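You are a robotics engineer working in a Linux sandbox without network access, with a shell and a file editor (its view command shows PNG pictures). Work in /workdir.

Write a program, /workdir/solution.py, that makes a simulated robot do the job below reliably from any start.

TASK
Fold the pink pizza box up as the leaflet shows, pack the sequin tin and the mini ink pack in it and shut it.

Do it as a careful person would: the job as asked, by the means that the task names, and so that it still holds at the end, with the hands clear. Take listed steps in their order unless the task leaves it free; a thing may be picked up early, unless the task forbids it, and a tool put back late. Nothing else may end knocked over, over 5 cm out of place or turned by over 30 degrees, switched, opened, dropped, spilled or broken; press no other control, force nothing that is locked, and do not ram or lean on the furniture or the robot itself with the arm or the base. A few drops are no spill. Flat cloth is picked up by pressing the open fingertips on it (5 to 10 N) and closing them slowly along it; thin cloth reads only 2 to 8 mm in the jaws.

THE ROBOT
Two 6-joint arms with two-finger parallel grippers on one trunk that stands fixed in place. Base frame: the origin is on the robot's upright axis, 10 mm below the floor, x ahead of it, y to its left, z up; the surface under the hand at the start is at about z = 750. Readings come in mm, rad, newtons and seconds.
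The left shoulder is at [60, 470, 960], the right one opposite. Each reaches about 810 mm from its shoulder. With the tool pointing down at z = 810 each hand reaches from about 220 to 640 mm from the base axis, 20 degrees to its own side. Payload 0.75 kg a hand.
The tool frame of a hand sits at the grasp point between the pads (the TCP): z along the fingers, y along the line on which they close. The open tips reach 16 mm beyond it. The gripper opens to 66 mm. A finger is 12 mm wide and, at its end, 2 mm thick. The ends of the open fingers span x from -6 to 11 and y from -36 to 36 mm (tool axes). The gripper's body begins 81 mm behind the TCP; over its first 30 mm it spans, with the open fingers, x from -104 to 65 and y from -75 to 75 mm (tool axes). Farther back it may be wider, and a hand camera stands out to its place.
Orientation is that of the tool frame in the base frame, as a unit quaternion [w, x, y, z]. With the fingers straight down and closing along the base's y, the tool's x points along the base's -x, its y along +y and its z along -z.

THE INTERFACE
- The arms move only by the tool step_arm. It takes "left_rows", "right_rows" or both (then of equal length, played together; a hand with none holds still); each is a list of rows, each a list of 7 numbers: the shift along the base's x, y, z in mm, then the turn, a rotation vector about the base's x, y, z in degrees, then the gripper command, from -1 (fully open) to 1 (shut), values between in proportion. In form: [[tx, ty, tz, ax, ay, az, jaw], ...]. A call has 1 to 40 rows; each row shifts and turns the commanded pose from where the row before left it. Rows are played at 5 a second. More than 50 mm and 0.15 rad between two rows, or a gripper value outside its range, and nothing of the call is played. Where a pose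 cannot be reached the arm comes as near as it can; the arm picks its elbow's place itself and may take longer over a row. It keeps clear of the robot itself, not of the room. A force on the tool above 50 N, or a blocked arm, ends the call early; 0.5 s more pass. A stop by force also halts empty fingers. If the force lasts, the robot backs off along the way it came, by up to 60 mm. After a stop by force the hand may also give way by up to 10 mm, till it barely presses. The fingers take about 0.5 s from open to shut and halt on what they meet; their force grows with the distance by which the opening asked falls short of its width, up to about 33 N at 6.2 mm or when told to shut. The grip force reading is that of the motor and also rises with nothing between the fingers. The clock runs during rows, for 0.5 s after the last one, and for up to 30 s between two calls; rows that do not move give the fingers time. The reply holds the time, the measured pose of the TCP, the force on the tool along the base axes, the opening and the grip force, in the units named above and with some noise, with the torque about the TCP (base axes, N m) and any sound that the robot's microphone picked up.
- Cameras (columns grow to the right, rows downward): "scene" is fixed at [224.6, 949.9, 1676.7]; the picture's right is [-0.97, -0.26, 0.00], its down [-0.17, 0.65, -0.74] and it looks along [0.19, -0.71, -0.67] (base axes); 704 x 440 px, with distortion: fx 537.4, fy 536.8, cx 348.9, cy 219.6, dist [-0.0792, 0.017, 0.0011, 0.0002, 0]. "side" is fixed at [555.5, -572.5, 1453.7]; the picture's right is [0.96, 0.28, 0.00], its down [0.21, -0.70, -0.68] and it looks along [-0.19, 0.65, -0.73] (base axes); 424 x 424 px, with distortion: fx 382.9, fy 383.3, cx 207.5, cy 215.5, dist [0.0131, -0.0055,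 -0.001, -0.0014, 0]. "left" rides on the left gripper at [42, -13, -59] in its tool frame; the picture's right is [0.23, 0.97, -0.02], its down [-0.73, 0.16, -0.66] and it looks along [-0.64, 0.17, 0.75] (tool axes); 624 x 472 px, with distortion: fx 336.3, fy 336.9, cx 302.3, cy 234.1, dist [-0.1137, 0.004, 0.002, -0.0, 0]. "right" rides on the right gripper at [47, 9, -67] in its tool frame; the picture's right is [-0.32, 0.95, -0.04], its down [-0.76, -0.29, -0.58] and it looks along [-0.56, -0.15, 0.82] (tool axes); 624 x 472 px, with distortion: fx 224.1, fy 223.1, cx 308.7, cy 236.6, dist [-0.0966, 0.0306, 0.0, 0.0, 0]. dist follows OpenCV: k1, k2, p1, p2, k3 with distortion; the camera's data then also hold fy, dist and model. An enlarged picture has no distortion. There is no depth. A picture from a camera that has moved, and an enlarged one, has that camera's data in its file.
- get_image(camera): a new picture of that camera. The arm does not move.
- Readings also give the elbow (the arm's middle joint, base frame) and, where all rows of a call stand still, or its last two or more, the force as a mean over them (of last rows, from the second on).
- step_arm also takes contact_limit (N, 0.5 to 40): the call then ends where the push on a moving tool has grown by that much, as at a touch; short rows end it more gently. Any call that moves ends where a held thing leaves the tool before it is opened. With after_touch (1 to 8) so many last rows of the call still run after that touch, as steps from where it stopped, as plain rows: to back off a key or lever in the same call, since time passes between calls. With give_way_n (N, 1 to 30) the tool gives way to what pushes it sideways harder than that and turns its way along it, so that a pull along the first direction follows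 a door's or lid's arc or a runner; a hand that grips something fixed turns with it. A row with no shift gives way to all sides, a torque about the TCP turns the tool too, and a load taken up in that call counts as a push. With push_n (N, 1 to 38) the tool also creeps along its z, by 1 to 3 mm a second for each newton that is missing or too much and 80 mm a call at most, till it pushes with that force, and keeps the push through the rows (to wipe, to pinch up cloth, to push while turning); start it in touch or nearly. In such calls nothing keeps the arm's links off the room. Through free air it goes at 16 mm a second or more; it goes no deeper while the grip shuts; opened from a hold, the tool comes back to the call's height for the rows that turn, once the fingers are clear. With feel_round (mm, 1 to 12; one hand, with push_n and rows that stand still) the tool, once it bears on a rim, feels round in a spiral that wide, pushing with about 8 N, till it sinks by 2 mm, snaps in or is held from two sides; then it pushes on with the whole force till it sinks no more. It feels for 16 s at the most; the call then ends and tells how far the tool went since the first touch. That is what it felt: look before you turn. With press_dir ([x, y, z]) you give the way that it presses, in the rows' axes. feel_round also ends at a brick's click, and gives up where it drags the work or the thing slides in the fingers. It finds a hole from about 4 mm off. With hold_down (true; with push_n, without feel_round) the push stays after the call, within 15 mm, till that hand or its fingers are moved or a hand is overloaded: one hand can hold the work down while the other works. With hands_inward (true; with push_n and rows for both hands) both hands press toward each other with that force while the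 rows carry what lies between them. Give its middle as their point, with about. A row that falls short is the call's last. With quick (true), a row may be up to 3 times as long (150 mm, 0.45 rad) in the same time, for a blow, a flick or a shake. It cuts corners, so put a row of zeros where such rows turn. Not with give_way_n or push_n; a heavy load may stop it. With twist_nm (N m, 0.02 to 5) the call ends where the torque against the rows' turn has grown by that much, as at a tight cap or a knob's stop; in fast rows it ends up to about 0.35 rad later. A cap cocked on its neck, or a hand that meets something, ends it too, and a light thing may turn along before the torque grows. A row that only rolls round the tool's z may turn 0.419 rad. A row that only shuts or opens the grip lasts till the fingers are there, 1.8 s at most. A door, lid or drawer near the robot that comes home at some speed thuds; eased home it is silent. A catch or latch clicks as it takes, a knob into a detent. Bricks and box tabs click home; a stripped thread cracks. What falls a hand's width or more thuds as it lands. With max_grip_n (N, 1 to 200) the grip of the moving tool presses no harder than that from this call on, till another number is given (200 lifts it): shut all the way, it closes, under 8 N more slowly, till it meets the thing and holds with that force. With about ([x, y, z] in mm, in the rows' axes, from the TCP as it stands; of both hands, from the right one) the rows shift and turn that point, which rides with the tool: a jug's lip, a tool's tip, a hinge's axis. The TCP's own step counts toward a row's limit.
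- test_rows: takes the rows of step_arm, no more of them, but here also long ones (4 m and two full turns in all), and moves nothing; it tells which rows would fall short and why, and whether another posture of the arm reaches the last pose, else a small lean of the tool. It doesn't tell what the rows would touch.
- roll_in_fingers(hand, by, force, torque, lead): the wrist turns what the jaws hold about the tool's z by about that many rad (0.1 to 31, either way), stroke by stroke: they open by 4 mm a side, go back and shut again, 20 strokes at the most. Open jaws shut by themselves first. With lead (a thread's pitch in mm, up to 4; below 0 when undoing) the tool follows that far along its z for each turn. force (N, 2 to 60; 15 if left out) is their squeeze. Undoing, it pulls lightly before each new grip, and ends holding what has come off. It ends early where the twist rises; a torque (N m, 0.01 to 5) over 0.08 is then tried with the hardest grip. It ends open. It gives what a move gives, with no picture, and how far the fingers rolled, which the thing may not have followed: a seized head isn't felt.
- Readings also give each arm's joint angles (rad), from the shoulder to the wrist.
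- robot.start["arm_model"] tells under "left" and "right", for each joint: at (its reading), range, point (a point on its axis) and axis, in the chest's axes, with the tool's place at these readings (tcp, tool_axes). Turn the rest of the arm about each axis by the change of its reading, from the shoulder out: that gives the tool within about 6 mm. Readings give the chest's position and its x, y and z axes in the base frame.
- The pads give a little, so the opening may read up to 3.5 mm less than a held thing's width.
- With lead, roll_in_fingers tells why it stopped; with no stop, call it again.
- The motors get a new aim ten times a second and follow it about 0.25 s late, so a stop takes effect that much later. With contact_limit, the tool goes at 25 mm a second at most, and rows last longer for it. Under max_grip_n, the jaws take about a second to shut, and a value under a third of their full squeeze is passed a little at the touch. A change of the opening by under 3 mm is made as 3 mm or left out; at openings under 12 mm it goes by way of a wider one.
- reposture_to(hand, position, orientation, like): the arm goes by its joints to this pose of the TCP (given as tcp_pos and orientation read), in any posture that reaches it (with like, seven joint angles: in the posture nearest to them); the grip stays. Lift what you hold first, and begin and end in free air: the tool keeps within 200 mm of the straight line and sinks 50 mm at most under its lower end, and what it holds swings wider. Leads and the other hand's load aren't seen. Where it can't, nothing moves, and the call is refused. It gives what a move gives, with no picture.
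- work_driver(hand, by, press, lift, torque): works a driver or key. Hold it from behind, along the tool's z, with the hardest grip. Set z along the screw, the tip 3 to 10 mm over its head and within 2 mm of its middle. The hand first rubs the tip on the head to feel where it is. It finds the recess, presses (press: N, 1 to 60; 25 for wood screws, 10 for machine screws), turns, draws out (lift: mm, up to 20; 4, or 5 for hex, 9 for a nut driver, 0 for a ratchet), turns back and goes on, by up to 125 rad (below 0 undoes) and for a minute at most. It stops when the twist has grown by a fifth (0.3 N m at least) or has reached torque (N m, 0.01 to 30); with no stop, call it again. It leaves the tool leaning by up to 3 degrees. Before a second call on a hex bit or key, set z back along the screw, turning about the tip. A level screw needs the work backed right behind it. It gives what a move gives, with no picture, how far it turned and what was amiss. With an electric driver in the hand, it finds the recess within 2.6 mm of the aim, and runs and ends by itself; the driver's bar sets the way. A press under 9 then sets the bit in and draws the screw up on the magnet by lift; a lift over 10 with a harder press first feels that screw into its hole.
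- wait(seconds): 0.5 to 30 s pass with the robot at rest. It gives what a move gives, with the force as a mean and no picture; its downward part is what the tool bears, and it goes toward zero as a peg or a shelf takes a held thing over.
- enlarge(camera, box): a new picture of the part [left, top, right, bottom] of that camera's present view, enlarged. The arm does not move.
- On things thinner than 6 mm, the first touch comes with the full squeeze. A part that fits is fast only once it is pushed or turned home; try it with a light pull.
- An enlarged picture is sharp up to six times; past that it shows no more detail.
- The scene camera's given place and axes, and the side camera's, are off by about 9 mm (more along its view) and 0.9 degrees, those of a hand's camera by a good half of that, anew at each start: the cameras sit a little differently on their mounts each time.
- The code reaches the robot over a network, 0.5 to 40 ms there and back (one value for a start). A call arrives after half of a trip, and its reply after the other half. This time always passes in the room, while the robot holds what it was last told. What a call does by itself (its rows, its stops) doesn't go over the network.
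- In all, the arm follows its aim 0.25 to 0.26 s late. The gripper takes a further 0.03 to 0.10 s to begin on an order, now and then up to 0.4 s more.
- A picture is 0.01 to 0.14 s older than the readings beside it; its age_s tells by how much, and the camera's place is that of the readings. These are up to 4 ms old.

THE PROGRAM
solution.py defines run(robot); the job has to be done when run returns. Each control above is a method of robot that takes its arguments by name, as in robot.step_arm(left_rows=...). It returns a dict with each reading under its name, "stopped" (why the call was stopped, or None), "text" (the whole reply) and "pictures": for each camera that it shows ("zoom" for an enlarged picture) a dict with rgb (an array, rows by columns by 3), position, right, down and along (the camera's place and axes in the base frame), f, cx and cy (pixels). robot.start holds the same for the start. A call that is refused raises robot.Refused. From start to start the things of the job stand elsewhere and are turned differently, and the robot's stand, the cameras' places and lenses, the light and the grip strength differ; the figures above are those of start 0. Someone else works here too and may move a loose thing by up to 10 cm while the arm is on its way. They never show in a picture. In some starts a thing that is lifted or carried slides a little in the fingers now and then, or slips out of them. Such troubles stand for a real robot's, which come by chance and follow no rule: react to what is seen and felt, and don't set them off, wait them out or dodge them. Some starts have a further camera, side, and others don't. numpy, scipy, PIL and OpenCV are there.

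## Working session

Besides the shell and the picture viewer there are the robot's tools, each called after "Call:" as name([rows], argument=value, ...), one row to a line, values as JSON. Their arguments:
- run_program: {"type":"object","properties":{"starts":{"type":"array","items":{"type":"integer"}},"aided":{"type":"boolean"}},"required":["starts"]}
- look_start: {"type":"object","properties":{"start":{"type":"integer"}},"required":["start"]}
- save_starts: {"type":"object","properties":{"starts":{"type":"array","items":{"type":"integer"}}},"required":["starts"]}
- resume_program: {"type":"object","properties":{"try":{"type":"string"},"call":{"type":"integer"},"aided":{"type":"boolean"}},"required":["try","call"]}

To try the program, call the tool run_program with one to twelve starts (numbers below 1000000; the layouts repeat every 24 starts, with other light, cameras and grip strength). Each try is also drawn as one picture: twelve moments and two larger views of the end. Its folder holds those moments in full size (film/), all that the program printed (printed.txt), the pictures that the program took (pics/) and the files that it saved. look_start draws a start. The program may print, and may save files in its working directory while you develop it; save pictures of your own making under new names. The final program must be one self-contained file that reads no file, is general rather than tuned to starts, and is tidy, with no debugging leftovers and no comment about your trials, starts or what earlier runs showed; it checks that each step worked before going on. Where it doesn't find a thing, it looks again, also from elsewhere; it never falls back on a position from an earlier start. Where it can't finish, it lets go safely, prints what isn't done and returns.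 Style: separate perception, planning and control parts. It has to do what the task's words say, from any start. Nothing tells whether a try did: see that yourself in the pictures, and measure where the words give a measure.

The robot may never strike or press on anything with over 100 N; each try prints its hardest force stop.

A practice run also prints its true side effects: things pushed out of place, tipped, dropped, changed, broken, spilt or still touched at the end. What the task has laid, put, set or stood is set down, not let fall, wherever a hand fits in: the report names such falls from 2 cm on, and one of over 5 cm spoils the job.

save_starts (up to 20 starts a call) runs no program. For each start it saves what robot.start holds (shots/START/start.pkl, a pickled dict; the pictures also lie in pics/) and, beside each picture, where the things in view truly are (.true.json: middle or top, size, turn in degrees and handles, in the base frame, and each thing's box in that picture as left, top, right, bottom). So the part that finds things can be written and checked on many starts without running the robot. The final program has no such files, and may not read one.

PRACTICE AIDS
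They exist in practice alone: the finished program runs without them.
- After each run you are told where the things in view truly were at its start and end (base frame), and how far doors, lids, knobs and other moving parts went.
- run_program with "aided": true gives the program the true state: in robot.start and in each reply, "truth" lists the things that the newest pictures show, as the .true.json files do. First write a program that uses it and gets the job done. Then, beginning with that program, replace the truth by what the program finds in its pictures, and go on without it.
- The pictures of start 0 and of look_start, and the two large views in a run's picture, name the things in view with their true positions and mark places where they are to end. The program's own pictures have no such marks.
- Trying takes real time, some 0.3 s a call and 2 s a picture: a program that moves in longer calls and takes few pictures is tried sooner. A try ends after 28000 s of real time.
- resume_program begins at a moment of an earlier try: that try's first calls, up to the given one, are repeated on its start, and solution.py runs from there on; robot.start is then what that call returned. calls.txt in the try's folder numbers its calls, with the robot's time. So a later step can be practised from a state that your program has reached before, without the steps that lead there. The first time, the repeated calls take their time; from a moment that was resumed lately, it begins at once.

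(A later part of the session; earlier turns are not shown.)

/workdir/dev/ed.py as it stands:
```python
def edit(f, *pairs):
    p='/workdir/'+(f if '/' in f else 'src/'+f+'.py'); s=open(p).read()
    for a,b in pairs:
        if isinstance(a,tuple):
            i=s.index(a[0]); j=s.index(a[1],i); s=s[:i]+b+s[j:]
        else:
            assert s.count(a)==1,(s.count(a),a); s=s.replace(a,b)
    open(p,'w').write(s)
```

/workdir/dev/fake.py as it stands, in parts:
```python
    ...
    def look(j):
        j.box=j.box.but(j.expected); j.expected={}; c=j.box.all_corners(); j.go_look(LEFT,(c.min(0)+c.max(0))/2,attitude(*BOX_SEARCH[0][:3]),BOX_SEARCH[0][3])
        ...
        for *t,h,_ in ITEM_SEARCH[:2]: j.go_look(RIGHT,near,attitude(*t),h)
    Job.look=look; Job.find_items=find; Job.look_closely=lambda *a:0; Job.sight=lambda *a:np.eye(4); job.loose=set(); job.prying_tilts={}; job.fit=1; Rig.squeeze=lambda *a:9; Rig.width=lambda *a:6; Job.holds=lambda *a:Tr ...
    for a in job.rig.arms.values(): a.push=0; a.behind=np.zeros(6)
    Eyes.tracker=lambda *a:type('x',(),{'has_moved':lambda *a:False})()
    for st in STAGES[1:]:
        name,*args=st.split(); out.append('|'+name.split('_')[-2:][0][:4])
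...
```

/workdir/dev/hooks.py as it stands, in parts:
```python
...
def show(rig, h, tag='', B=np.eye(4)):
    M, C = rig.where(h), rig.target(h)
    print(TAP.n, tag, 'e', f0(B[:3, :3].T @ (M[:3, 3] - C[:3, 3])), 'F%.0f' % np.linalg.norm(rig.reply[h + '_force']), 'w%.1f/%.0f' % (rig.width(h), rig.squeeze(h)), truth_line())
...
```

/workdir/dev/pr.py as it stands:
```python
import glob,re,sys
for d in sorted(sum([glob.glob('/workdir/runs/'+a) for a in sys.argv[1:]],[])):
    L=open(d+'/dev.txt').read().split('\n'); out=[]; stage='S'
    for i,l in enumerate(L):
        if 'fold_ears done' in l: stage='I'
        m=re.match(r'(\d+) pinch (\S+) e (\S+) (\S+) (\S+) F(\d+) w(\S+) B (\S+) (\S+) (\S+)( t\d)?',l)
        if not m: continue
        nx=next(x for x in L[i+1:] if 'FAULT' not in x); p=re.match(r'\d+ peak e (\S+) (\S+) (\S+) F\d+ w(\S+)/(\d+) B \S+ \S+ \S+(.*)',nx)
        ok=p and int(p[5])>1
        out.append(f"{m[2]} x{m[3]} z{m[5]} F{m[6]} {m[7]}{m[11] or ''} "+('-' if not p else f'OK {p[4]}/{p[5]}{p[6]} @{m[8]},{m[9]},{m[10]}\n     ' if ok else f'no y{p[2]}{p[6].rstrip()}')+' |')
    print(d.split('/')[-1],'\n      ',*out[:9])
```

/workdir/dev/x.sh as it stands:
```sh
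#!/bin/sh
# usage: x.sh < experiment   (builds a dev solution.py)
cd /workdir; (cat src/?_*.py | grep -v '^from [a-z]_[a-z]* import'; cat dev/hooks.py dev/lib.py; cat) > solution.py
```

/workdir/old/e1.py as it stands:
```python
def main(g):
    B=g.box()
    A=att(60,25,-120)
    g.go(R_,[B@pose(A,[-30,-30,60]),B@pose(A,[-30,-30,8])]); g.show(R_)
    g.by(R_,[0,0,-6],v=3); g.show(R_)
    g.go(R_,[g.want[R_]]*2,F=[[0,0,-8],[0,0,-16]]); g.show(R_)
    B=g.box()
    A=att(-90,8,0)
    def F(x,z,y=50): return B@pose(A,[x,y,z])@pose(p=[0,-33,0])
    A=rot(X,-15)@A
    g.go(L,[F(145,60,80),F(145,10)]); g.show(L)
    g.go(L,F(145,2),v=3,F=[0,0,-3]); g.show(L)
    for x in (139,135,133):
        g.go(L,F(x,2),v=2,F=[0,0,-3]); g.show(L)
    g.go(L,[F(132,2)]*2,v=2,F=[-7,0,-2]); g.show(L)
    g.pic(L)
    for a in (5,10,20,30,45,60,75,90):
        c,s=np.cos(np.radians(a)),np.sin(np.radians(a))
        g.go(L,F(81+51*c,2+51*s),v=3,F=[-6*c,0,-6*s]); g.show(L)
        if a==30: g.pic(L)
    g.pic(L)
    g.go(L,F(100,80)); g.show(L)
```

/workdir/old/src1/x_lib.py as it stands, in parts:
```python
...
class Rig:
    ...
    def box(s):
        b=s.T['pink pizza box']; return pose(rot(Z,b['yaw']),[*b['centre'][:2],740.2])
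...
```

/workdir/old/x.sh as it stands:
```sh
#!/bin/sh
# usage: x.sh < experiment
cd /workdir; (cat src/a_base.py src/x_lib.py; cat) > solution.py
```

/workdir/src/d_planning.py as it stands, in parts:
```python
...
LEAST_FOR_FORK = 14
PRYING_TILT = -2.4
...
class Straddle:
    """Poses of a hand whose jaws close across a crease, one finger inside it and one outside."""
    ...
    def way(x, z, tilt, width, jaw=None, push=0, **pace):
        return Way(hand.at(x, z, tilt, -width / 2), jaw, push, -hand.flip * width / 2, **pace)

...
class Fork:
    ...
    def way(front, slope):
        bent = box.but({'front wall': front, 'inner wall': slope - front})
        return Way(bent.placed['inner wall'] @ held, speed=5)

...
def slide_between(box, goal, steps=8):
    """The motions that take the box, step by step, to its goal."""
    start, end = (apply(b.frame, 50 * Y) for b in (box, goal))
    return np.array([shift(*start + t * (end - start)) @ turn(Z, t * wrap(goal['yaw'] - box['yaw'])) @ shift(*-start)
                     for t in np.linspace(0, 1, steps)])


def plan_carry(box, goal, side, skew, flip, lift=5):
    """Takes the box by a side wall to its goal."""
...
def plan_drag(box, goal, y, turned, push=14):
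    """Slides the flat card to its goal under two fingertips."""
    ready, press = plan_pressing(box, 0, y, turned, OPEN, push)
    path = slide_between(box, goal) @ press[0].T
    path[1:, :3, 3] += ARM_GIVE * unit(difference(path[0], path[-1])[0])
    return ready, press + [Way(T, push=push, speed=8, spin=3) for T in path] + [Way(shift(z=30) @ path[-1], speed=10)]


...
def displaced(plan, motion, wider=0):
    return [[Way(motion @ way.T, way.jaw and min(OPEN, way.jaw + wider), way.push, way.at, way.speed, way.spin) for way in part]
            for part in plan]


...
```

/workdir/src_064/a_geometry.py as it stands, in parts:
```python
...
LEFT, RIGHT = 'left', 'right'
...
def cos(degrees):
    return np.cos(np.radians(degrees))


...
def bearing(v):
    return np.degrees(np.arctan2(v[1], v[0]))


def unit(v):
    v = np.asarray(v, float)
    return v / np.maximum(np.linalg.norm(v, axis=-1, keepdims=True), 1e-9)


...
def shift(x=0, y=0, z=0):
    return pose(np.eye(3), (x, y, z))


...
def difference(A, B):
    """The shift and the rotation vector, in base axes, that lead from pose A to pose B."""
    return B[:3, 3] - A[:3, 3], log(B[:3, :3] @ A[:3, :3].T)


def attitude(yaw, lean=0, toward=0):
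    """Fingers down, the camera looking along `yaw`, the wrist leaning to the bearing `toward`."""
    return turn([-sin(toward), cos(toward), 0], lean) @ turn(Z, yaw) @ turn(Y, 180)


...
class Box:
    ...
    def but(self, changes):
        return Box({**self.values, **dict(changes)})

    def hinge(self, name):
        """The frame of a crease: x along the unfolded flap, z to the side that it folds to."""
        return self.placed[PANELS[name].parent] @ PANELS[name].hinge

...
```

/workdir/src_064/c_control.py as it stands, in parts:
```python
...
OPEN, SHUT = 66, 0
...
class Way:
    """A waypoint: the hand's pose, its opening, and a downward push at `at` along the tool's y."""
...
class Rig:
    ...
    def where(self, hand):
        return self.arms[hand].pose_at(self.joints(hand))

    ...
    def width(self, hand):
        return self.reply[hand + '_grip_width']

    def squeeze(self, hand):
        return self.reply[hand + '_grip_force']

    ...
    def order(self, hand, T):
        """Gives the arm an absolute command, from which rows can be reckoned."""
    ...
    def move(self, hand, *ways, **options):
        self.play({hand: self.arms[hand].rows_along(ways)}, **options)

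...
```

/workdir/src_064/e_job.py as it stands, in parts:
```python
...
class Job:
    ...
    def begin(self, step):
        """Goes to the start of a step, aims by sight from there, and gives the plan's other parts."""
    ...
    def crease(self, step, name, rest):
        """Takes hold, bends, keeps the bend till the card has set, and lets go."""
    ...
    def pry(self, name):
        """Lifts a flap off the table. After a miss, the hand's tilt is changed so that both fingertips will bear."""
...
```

```bash
cd /workdir/dev; cat > /tmp/e.py <<'E'
from ed import edit
edit('d_planning',
("PRYING_TILT = -2.4\n","PRYING_STANCE = -2.4, -1\n"),
('''def plan_prying(hand, angle, start_tilt, push=26, squeeze=4.8, inward=2, tilt=42, foot=2.5):
    """One fingertip holds the flap down just beyond its crease; the other pinches its edge and lifts it."""
''','''def plan_prying(hand, angle, start_tilt, foot, push=24, squeeze=4.8, inward=2, tilt=42):
    """One fingertip holds the card down, `foot` beyond a flap's crease; the other pinches the flap's edge and lifts it."""
'''),
("""def prying_step(box, name, tilt=PRYING_TILT):
    return LEFT, [plan_prying(hand, box[name], tilt) for""","""def prying_step(box, name, stance=PRYING_STANCE):
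    return LEFT, [plan_prying(hand, box[name], *stance) for"""),
(("def plans_to_move","def plan_pressing"),'''def plans_to_shove(box, goal, push=8):
    """Pushes the flat card ahead of two fingertips that slide on the table, if one of its edges faces the right way."""
    slide = slide_between(box, goal.but({'yaw': box['yaw']}))
    heading = unit(box.frame[:3, :3].T @ slide[-1, :3, 3])
    for outward, reach, half_length in ((X, 133, 65), (-X, 133, 65), (-Y, 171, 40), (Y, 283, 26)):
        if -heading @ outward > cos(18):
            behind = 50 * Y + heading * (reach - 50 * outward[1]) / (heading @ outward)
            spot = np.where(outward == 0, np.clip(behind, -half_length, half_length), (reach + 6) * outward)
            for lean, yaw in product((0, 15, 30, -15), bearing(outward) + np.array([0, 180])):
                start, end = (box.frame @ shift(*point) @ attitude(yaw, lean, bearing(heading))
                              for point in (spot + 10 * outward, spot + 3 * heading))
                yield [Way(shift(z=9) @ start, OPEN)], [Way(start, speed=3), Way(start, push=push), Way(start, push=push),
                                                        *(Way(T, push=push, speed=6) for T in slide @ end),
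                                                        Way(shift(z=30) @ slide[-1] @ end, speed=10)]


def plans_to_move(box, goal, slippery):
    walls = [side for side in ('right', 'left') if box[side + ' side'] > 65]
    yield from (plan_carry(box, goal, side, skew, flip) for skew in (0, 20, -20) for side in walls for flip in (1, -1))
    if slippery and not walls:
        yield from plans_to_shove(box, goal)
    elif len(walls) < 2 and not slippery:
        yield from (plan_drag(box, goal, y, attitude(yaw, lean, yaw))
                    for y, lean, yaw in product((50, 150), (0, 20, -20), (-90, 90, 0, 180)))


'''),
("        self.things, self.packed = {}, []\n","        self.things, self.packed = {}, []\n        self.slippery = False\n"),
("plans_to_move(box, goal))","plans_to_move(box, goal, self.slippery))"))
edit('a_geometry',("import accumulate","import accumulate, product"))
edit('e_job',
("self.prying_tilts = set()","self.stances = set()"),
(("    def pry(self","        if not stuck_on_table"),'''    def pry(self, name):
        """Lifts a flap off the table.

        For a next attempt, the stance is changed so that both fingertips will bear, the inner one at the crease.
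        """
        rig, outward = self.rig, self.box.hinge(name)[:3, 0]
        tilt, foot = self.stances.get(name, PRYING_STANCE)
        touch, *parts = self.begin(prying_step(self.box, name, (tilt, foot)))
        self.expected[name] = self.box[name]
        rig.move(LEFT, *touch)
        miss = rig.miss(LEFT) * [1, 1, 0]
        pinch, lift, leave, away = displaced(parts, shift(*miss), -miss @ outward)
        rig.move(LEFT, *pinch)
        show(rig, LEFT, 'pinch %.1f,%.1f' % (tilt, foot), self.box.hinge(name))
        stuck_on_table = rig.squeeze(LEFT) < 3 and rig.miss(LEFT) @ outward > 4
        beyond_crease = Straddle(self.box, name, 1).length * cos(self.box[name]) - rig.width(LEFT)
        if rig.squeeze(LEFT) > 3:
            foot = np.clip(foot - 0.7 * (beyond_crease - 0.5), -6, 3)
        self.stances[name] = tilt + 0.7 if stuck_on_table else max(tilt - 0.3, -3.3), foot
'''),
("""            self.expected = {key: goal[key] for key in ('x', 'y', 'yaw')}
            self.look()
""","""            start, self.expected = self.box, {key: goal[key] for key in ('x', 'y', 'yaw')}
            self.look()
            gone, meant = (np.linalg.norm(difference(start.frame, end.frame)[0]) for end in (self.box, goal))
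            self.space.slippery |= gone < 0.3 * (meant - 8)
"""))
E
PYTHONPATH=. python3 /tmp/e.py; sed -i "s/job.prying_tilts={}/job.stances={}; job.space.slippery=False; Job.flap_is_inside=lambda j:True/" fake.py; sed -i 's/pinch (\\S+) e/pinch (\\S+) e/' pr.py
cat > e2.py <<'E'
RESUME = ('064_start23', 73); STOP = 3
_load = load
def load():
    job, i = _load(); job.stances = {}; job.space.slippery = False
    return job, i
E
./x.sh < e2.py; sed 's/job.space.slippery=False/job.space.slippery=True/; s/for st in STAGES\[1:\]/for st in STAGES[1:2]/' fake.py > /tmp/fake2.py; timeout 550 python3 /tmp/fake2.py '064*' '059_start[289]' '059_start1[158]' 2>&1 | tail -20
```

```text
11 |side >302 180 -20 >434 200 4
15 |side >350 240 -17 >434 220 12
18 |side margins -24 -99 7 -99 Trying again: the left hand has no room for its work margins -24 -99 7 -99 Trying again: the left hand has no room for its work margins -24 -99 7 -99 Trying again: the left hand has no room for its work margins -24 -99 7 -99 Trying again: the left hand has no room for its work margins -24 -99 7 -99 Trying again: the left hand has no room for its work margins -24 -99 7 -99 Trying again: the left hand has no room for its work margins -24 -99 7 -99 Trying again: the left hand has no room for its work margins -24 -99 7 -99 Trying again: the left hand has no room for its work margins -24 -99 7 -99 Trying again: the left hand has no room for its work margins -24 -99 7 -99 Trying again: the left hand has no room for its work margins -24 -99 7 -99 Trying again: the left hand has no room for its work margins -24 -99 7 -99 Trying again: the left hand has no room for its work margins -24 -99 7 -99 Trying again: the left hand has no room for its work margins -24 -99 7 -99 Trying again: the left hand has no room for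 its work margins -24 -99 7 -99 Trying again: the left hand has no room for its work margins -24 -99 7 -99 Trying again: the left hand has no room for its work margins -24 -99 7 -99 Trying again: the left hand has no room for its work margins -24 -99 7 -99 Trying again: the left hand has no room for its work FAILED the left side does not stay up
2 |side >446 300 4
8 |side >422 140 -20 >446 180 -20 >398 320 4
9 |side >398 180 28
10 |side >434 200 -4
13 |side >290 160 6 >290 200 6 >410 220 28
14 |side >350 280 1 >434 280 4
16 |side >290 200 -32 >434 200 -4
17 |side >314 180 -7 >434 180 12
19 |side >422 160 -16 >374 180 20
20 |side margins 14 -99 -99 -99 Trying again: the left hand has no room for its work margins 14 -99 -99 -99 Trying again: the left hand has no room for its work margins 14 -99 -99 -99 Trying again: the left hand has no room for its work margins 14 -99 -99 -99 Trying again: the left hand has no room for its work margins 14 -99 -99 -99 Trying again: the left hand has no room for its work margins 14 -99 -99 -99 Trying again: the left hand has no room for its work margins 14 -99 -99 -99 Trying again: the left hand has no room for its work margins 14 -99 -99 -99 Trying again: the left hand has no room for its work margins 14 -99 -99 -99 Trying again: the left hand has no room for its work margins 14 -99 -99 -99 Trying again: the left hand has no room for its work margins 14 -99 -99 -99 Trying again: the left hand has no room for its work margins 14 -99 -99 -99 Trying again: the left hand has no room for its work margins 14 -99 -99 -99 Trying again: the left hand has no room for its work margins 14 -99 -99 -99 Trying again: the left hand has no room for its work margins 14 -99 -99 -99 Trying again: the left hand has no room for its work margins 14 -99 -99 -99 Trying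 again: the left hand has no room for its work margins 14 -99 -99 -99 Trying again: the left hand has no room for its work margins 14 -99 -99 -99 Trying again: the left hand has no room for its work FAILED the right side does not stay up
21 |side >338 160 7 >434 180 4
22 |side >374 220 12
23 |side >314 200 -6 >434 200 4
3 |side >386 220 36
5 |side >482 60 38 >386 20 28 >410 40 28 margins 8 16 14 3 margins 9 13 3 margins 21 3 >362 80 28
186.904 MB
```

```bash
cd /workdir/dev; cat > /tmp/e.py <<'E'
from ed import edit
edit('d_planning',
(("def plans_to_move","def plan_pressing"),'''def plans_to_move(box, goal):
    walls = [side for side in ('right', 'left') if box[side + ' side'] > 65]
    yield from (plan_carry(box, goal, side, skew, flip) for skew, side, flip in product((0, 20, -20), walls, (1, -1)))
    yield from (plan_drag(box, goal, y, attitude(yaw, lean, yaw))
                for y, lean, yaw in product((50, 150), (0, 20, -20), (-90, 90, 0, 180)) if len(walls) < 2)


'''),
("""        for place in places[order[worth[order]][:200]]:
""","""        shove = self.slippery and max(box['left side'], box['right side']) < LEAST_FOR_FORK
        for plans, place in product([plans_to_shove, plans_to_move][not shove:], places[order[worth[order]][:200]]):
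"""),
("plans_to_move(box, goal, self.slippery))","plans(box, goal))"))
E
PYTHONPATH=. python3 /tmp/e.py; ./x.sh < e2.py; timeout 550 python3 /tmp/fake2.py '064_start2[03]' 2>&1 | tail -20 | cut -c1-200
```

```text
20 |side >314 160 2 >434 180 12
23 |side >314 200 -6 >434 200 4
177.076 MB
```

Call:
resume_program(try="064_start23", call=73, aided=true)

```text
start 23: the program ran to its end; ended at 904 s after 364 calls; force stops 0; side effects: none; picture: runs/068_start23/film.png
truly, at the start (base frame, mm): pink pizza box middle [368.0, 176.0, 732.0], turned -6.0 degrees; sequin tin middle [513.0, -149.0, 746.0], turned -173.0 degrees; pink pizza box inside top [368.0, 178.0, 733.0], turned -6.0 degrees; mini ink pack middle [452.0, -231.0, 747.0], turned 13.0 degrees; small project board middle [485.0, -190.0, 735.0], turned 122.0 degrees; pink pizza box back wall middle [377.0, 267.0, 732.0], turned to -0.0 degrees (shut 90.0, open 0.0); pink pizza box right side middle [474.0, 166.0, 732.0], turned to -0.0 degrees (shut 90.0, open 0.0); pink pizza box front wall middle [359.0, 86.0, 732.0], turned to -0.0 degrees (shut 90.0, open 0.0); pink pizza box left side middle [261.0, 187.0, 732.0], turned to -0.0 degrees (shut 90.0, open 0.0); pink pizza box right back ear middle [483.0, 256.0, 732.0], turned to 0.0 degrees (shut 90.0, open 0.0); pink pizza box left back ear middle [270.0, 277.0, 732.0], turned to 0.0 degrees (shut 90.0, open 0.0); pink pizza box wall top middle [356.0, 58.0, 732.0], turned to -0.0 degrees (shut 90.0, open 0.0); pink pizza box inner wall middle [353.0, 30.0, 732.0], turned to -0.0 degrees (shut 90.0, open 0.0); pink pizza box right front ear middle [465.0, 75.0, 732.0], turned to -0.0 degrees (shut 90.0, open 0.0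); pink pizza box left front ear middle [253.0, 96.0, 732.0], turned to -0.0 degrees (shut 90.0, open 0.0); pink pizza box lid middle [385.0, 353.0, 732.0], turned to 0.0 degrees (shut 90.0, open 0.0)
truly, at the end (base frame, mm): pink pizza box middle [422.0, 243.0, 732.0], turned -4.0 degrees; sequin tin middle [513.0, -149.0, 746.0], turned -173.0 degrees; pink pizza box inside top [422.0, 244.0, 733.0], turned -4.0 degrees; mini ink pack middle [452.0, -231.0, 747.0], turned 13.0 degrees; pink pizza box lid middle [434.0, 420.0, 732.0], turned to -0.0 degrees (shut 90.0, open 0.0); pink pizza box lid flap middle [439.0, 503.0, 732.0], turned to 0.1 degrees (shut 90.0, open 0.0); small project board middle [485.0, -190.0, 735.0], turned 122.0 degrees; pink pizza box left back ear middle [365.0, 311.0, 764.0], turned to 86.7 degrees (shut 90.0, open 0.0); pink pizza box left lid wing middle [337.0, 430.0, 732.0], turned to 0.2 degrees (shut 90.0, open 0.0); pink pizza box right back ear middle [486.0, 301.0, 763.0], turned to 89.6 degrees (shut 90.0, open 0.0); pink pizza box right lid wing middle [531.0, 417.0, 732.0], turned to 0.6 degrees (shut 90.0, open 0.0); pink pizza box back wall middle [428.0, 334.0, 732.0], turned to -0.0 degrees (shut 90.0, open 0.0); purple dotty washi roll middle [483.0, -462.0, 738.0], turned -25.0 degrees; pink pizza box left side middle [334.0, 249.0, 757.0], turned to 75.5 degrees (shut 90.0, open 0.0); pink pizza box right side middle [509.0, 237.0, 757.0], turned to 76.4 degrees (shut 90.0, open 0.0); teal dotty washi roll middle [557.0, -446.0, 738.0], turned -129.0 degrees
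truly, parts that move: pink pizza box back wall turns from 90 (shut) to 0 (open) degrees: -0 at the start, -1.3 to 0.6 on the way, -0 at the end; pink pizza box right side turns from 90 (shut) to 0 (open) degrees: -0 at the start, -0 to 135.7 on the way, 76.4 at the end; pink pizza box front wall turns from 90 (shut) to 0 (open) degrees: -0 at the start, -2.4 to 61.4 on the way, 33.1 at the end; pink pizza box left side turns from 90 (shut) to 0 (open) degrees: -0 at the start, -0 to 135.3 on the way, 75.5 at the end; pink pizza box right back ear turns from 90 (shut) to 0 (open) degrees: 0 at the start, 0 to 150.3 on the way, 89.6 at the end; pink pizza box left back ear turns from 90 (shut) to 0 (open) degrees: 0 at the start, 0 to 146.4 on the way, 86.7 at the end; pink pizza box wall top turns from 90 (shut) to 0 (open) degrees: -0 at the start, -4.6 to 2.8 on the way, 1.2 at the end; pink pizza box inner wall turns from 90 (shut) to 0 (open) degrees: -0 at the start, -3.7 to 42.3 on the way, 8.9 at the end
DONE
```

```bash
cd /workdir/dev; cat ../runs/068_start23/dev.txt | cut -c1-120
```

```text
  move to 326 200 -6
85  look q0.92 1s B 365 178 -6  | err  
  move to 314 200 -6
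97  look q0.88 1s B 312 190 -6  | err  
104 pinch -2.4,-1.0 e 2 -0 1 F22 w47.9/8 B 313 190 -5 
105 peak e -1 2 -4 F19 w43.5/0 B 312 190 -5 
113  look q0.87 1s B 312 190 -5  | err  
120 pinch -2.7,-3.5 e 3 0 1 F20 w48.6/4 B 312 190 -5 
121 peak e -0 5 -4 F18 w45.6/0 B 310 190 -5 
129  look q0.83 1s B 308 189 -5 RS3 | err  
136 pinch -3.0,-5.5 e 4 1 2 F20 w51.1/0 B 309 189 -5 
137 peak e -1 3 -3 F19 w48.8/0 B 306 190 -5 RS8
145  look q0.81 1s B 306 190 -5  | err  
152 pinch -3.3,-5.5 e 6 1 1 F21 w49.6/0 B 307 189 -5 t2 RS2
159  look q0.78 1s B 302 191 -4 RS7 | err  
166 pinch -2.6,-5.5 e 3 -0 1 F21 w50.7/2 B 303 191 -4 
167 peak e -1 2 -3 F17 w49.8/0 B 299 192 -3 RS49
175  look q0.81 2s B 299 192 -3 RS20 | err  
  move to 314 200 -3
187  look q0.81 1s B 300 193 -3  | err  
194 crease right side e 2 -0 2 F10 w1.5/9 B 301 193 -3 RS99
201  look q0.64 1s B 301 193 -3 RS57 | err  
208 crease right side e 2 0 1 F4 w0.8/33 B 301 193 -2 t1 RS136
215  look q0.77 2s B 304 195 -3 RS81 | err  
  move to 434 200 12
227  look q0.90 1s B 436 201 12  | err  
234 pinch -2.4,-1.0 e 6 0 2 F31 w48.6/0 B 434 199 11 RS78
241  look q0.90 2s B 434 202 11  | err  
248 pinch -1.7,-1.0 e 3 -1 1 F29 w51.7/6 B 434 202 11 
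249 peak e 2 -0 -3 F29 w46.2/0 B 434 202 11 LS15
257  look q0.89 2s B 435 202 11  | err  
264 crease left side e 2 -0 0 F11 w0.8/33 B 436 207 11 t1 LS99
271  look q0.86 1s B 434 210 12 LS58 | err  
278 crease left side e -0 -1 -0 F15 w0.8/33 B 438 210 12 t1 LS135
285  look q0.88 2s B 434 213 13 LS80 | err  
[285 fold_side_walls done]
  move to 422 240 -4
297  look q0.84 1s B 423 239 -3  | err  
311 crease right front ear e 0 0 1 F13 w0.8/33 B 423 238 -3 RS84 RFE148
318  look q0.82 2s B 423 238 -3 RS81 RFE88 | err  
326 crease left front ear e -0 -2 2 F11 w0.9/33 B 423 238 -3 LFE147
333  look q0.81 2s B 423 238 -4 LFE88 | err  
341 crease right back ear e 0 -0 2 F13 w0.8/33 B 423 238 -4 RS84 RBE150
348  look q0.80 2s B 423 238 -4 RS81 RBE90 | err  
356 crease left back ear e 2 -0 2 F11 w0.8/33 B 423 238 -3 LS84 LBE146
363  look q0.82 2s B 423 238 -3 LS81 LBE87 | err  
[365 fold_ears done]
372 pinch -2.4,-1.0 e 2 0 2 F22 w43.9/1 B 423 237 -4 
373 peak e -1 -2 -3 F20 w41.4/0 B 423 238 -4 LS76 LFE92
381  look q0.87 2s B 423 237 -3 LFE88 RS78 | err  
388 pinch -2.7,-1.0 e 5 -0 1 F22 w43.3/0 B 423 237 -3 
395  look q0.87 2s B 424 241 -3  | err  
402 pinch -2.0,-1.0 e 3 0 1 F21 w47.9/7 B 423 240 -3 
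403 peak e -0 -2 -1 F20 w47.7/10 B 423 242 -4 WT3 IW40
FAULT 405 stopped in row 3 (left hand): the held thing left the tool; the commanded pose is now the 
415  look q0.86 2s B 423 243 -4 IW21 | err  
429 crease front wall e 1 -3 -5 F25 w0.8/34 B 423 243 -4 FW61 WT-5 IW-4
437  look q0.87 5s B 422 243 -4 FW33 WT1 IW9 | err  
[437 raise_front_wall done]
```

```bash
cd /workdir; ls; wc src/*.py; cat dev/x.sh; cat dev/e1.py
```

```text
dev
old
pics
runs
shots
solution.py
src
src_056
src_058
src_059
src_064
start0
   284   1407  10616 src/a_geometry.py
   627   3897  32054 src/b_perception.py
   256   1293  11181 src/c_control.py
   597   4229  30510 src/d_planning.py
   484   2078  21648 src/e_job.py
  2248  12904 106009 total
#!/bin/sh
# usage: x.sh < experiment   (builds a dev solution.py)
cd /workdir; (cat src/?_*.py | grep -v '^from [a-z]_[a-z]* import'; cat dev/hooks.py dev/lib.py; cat) > solution.py
```

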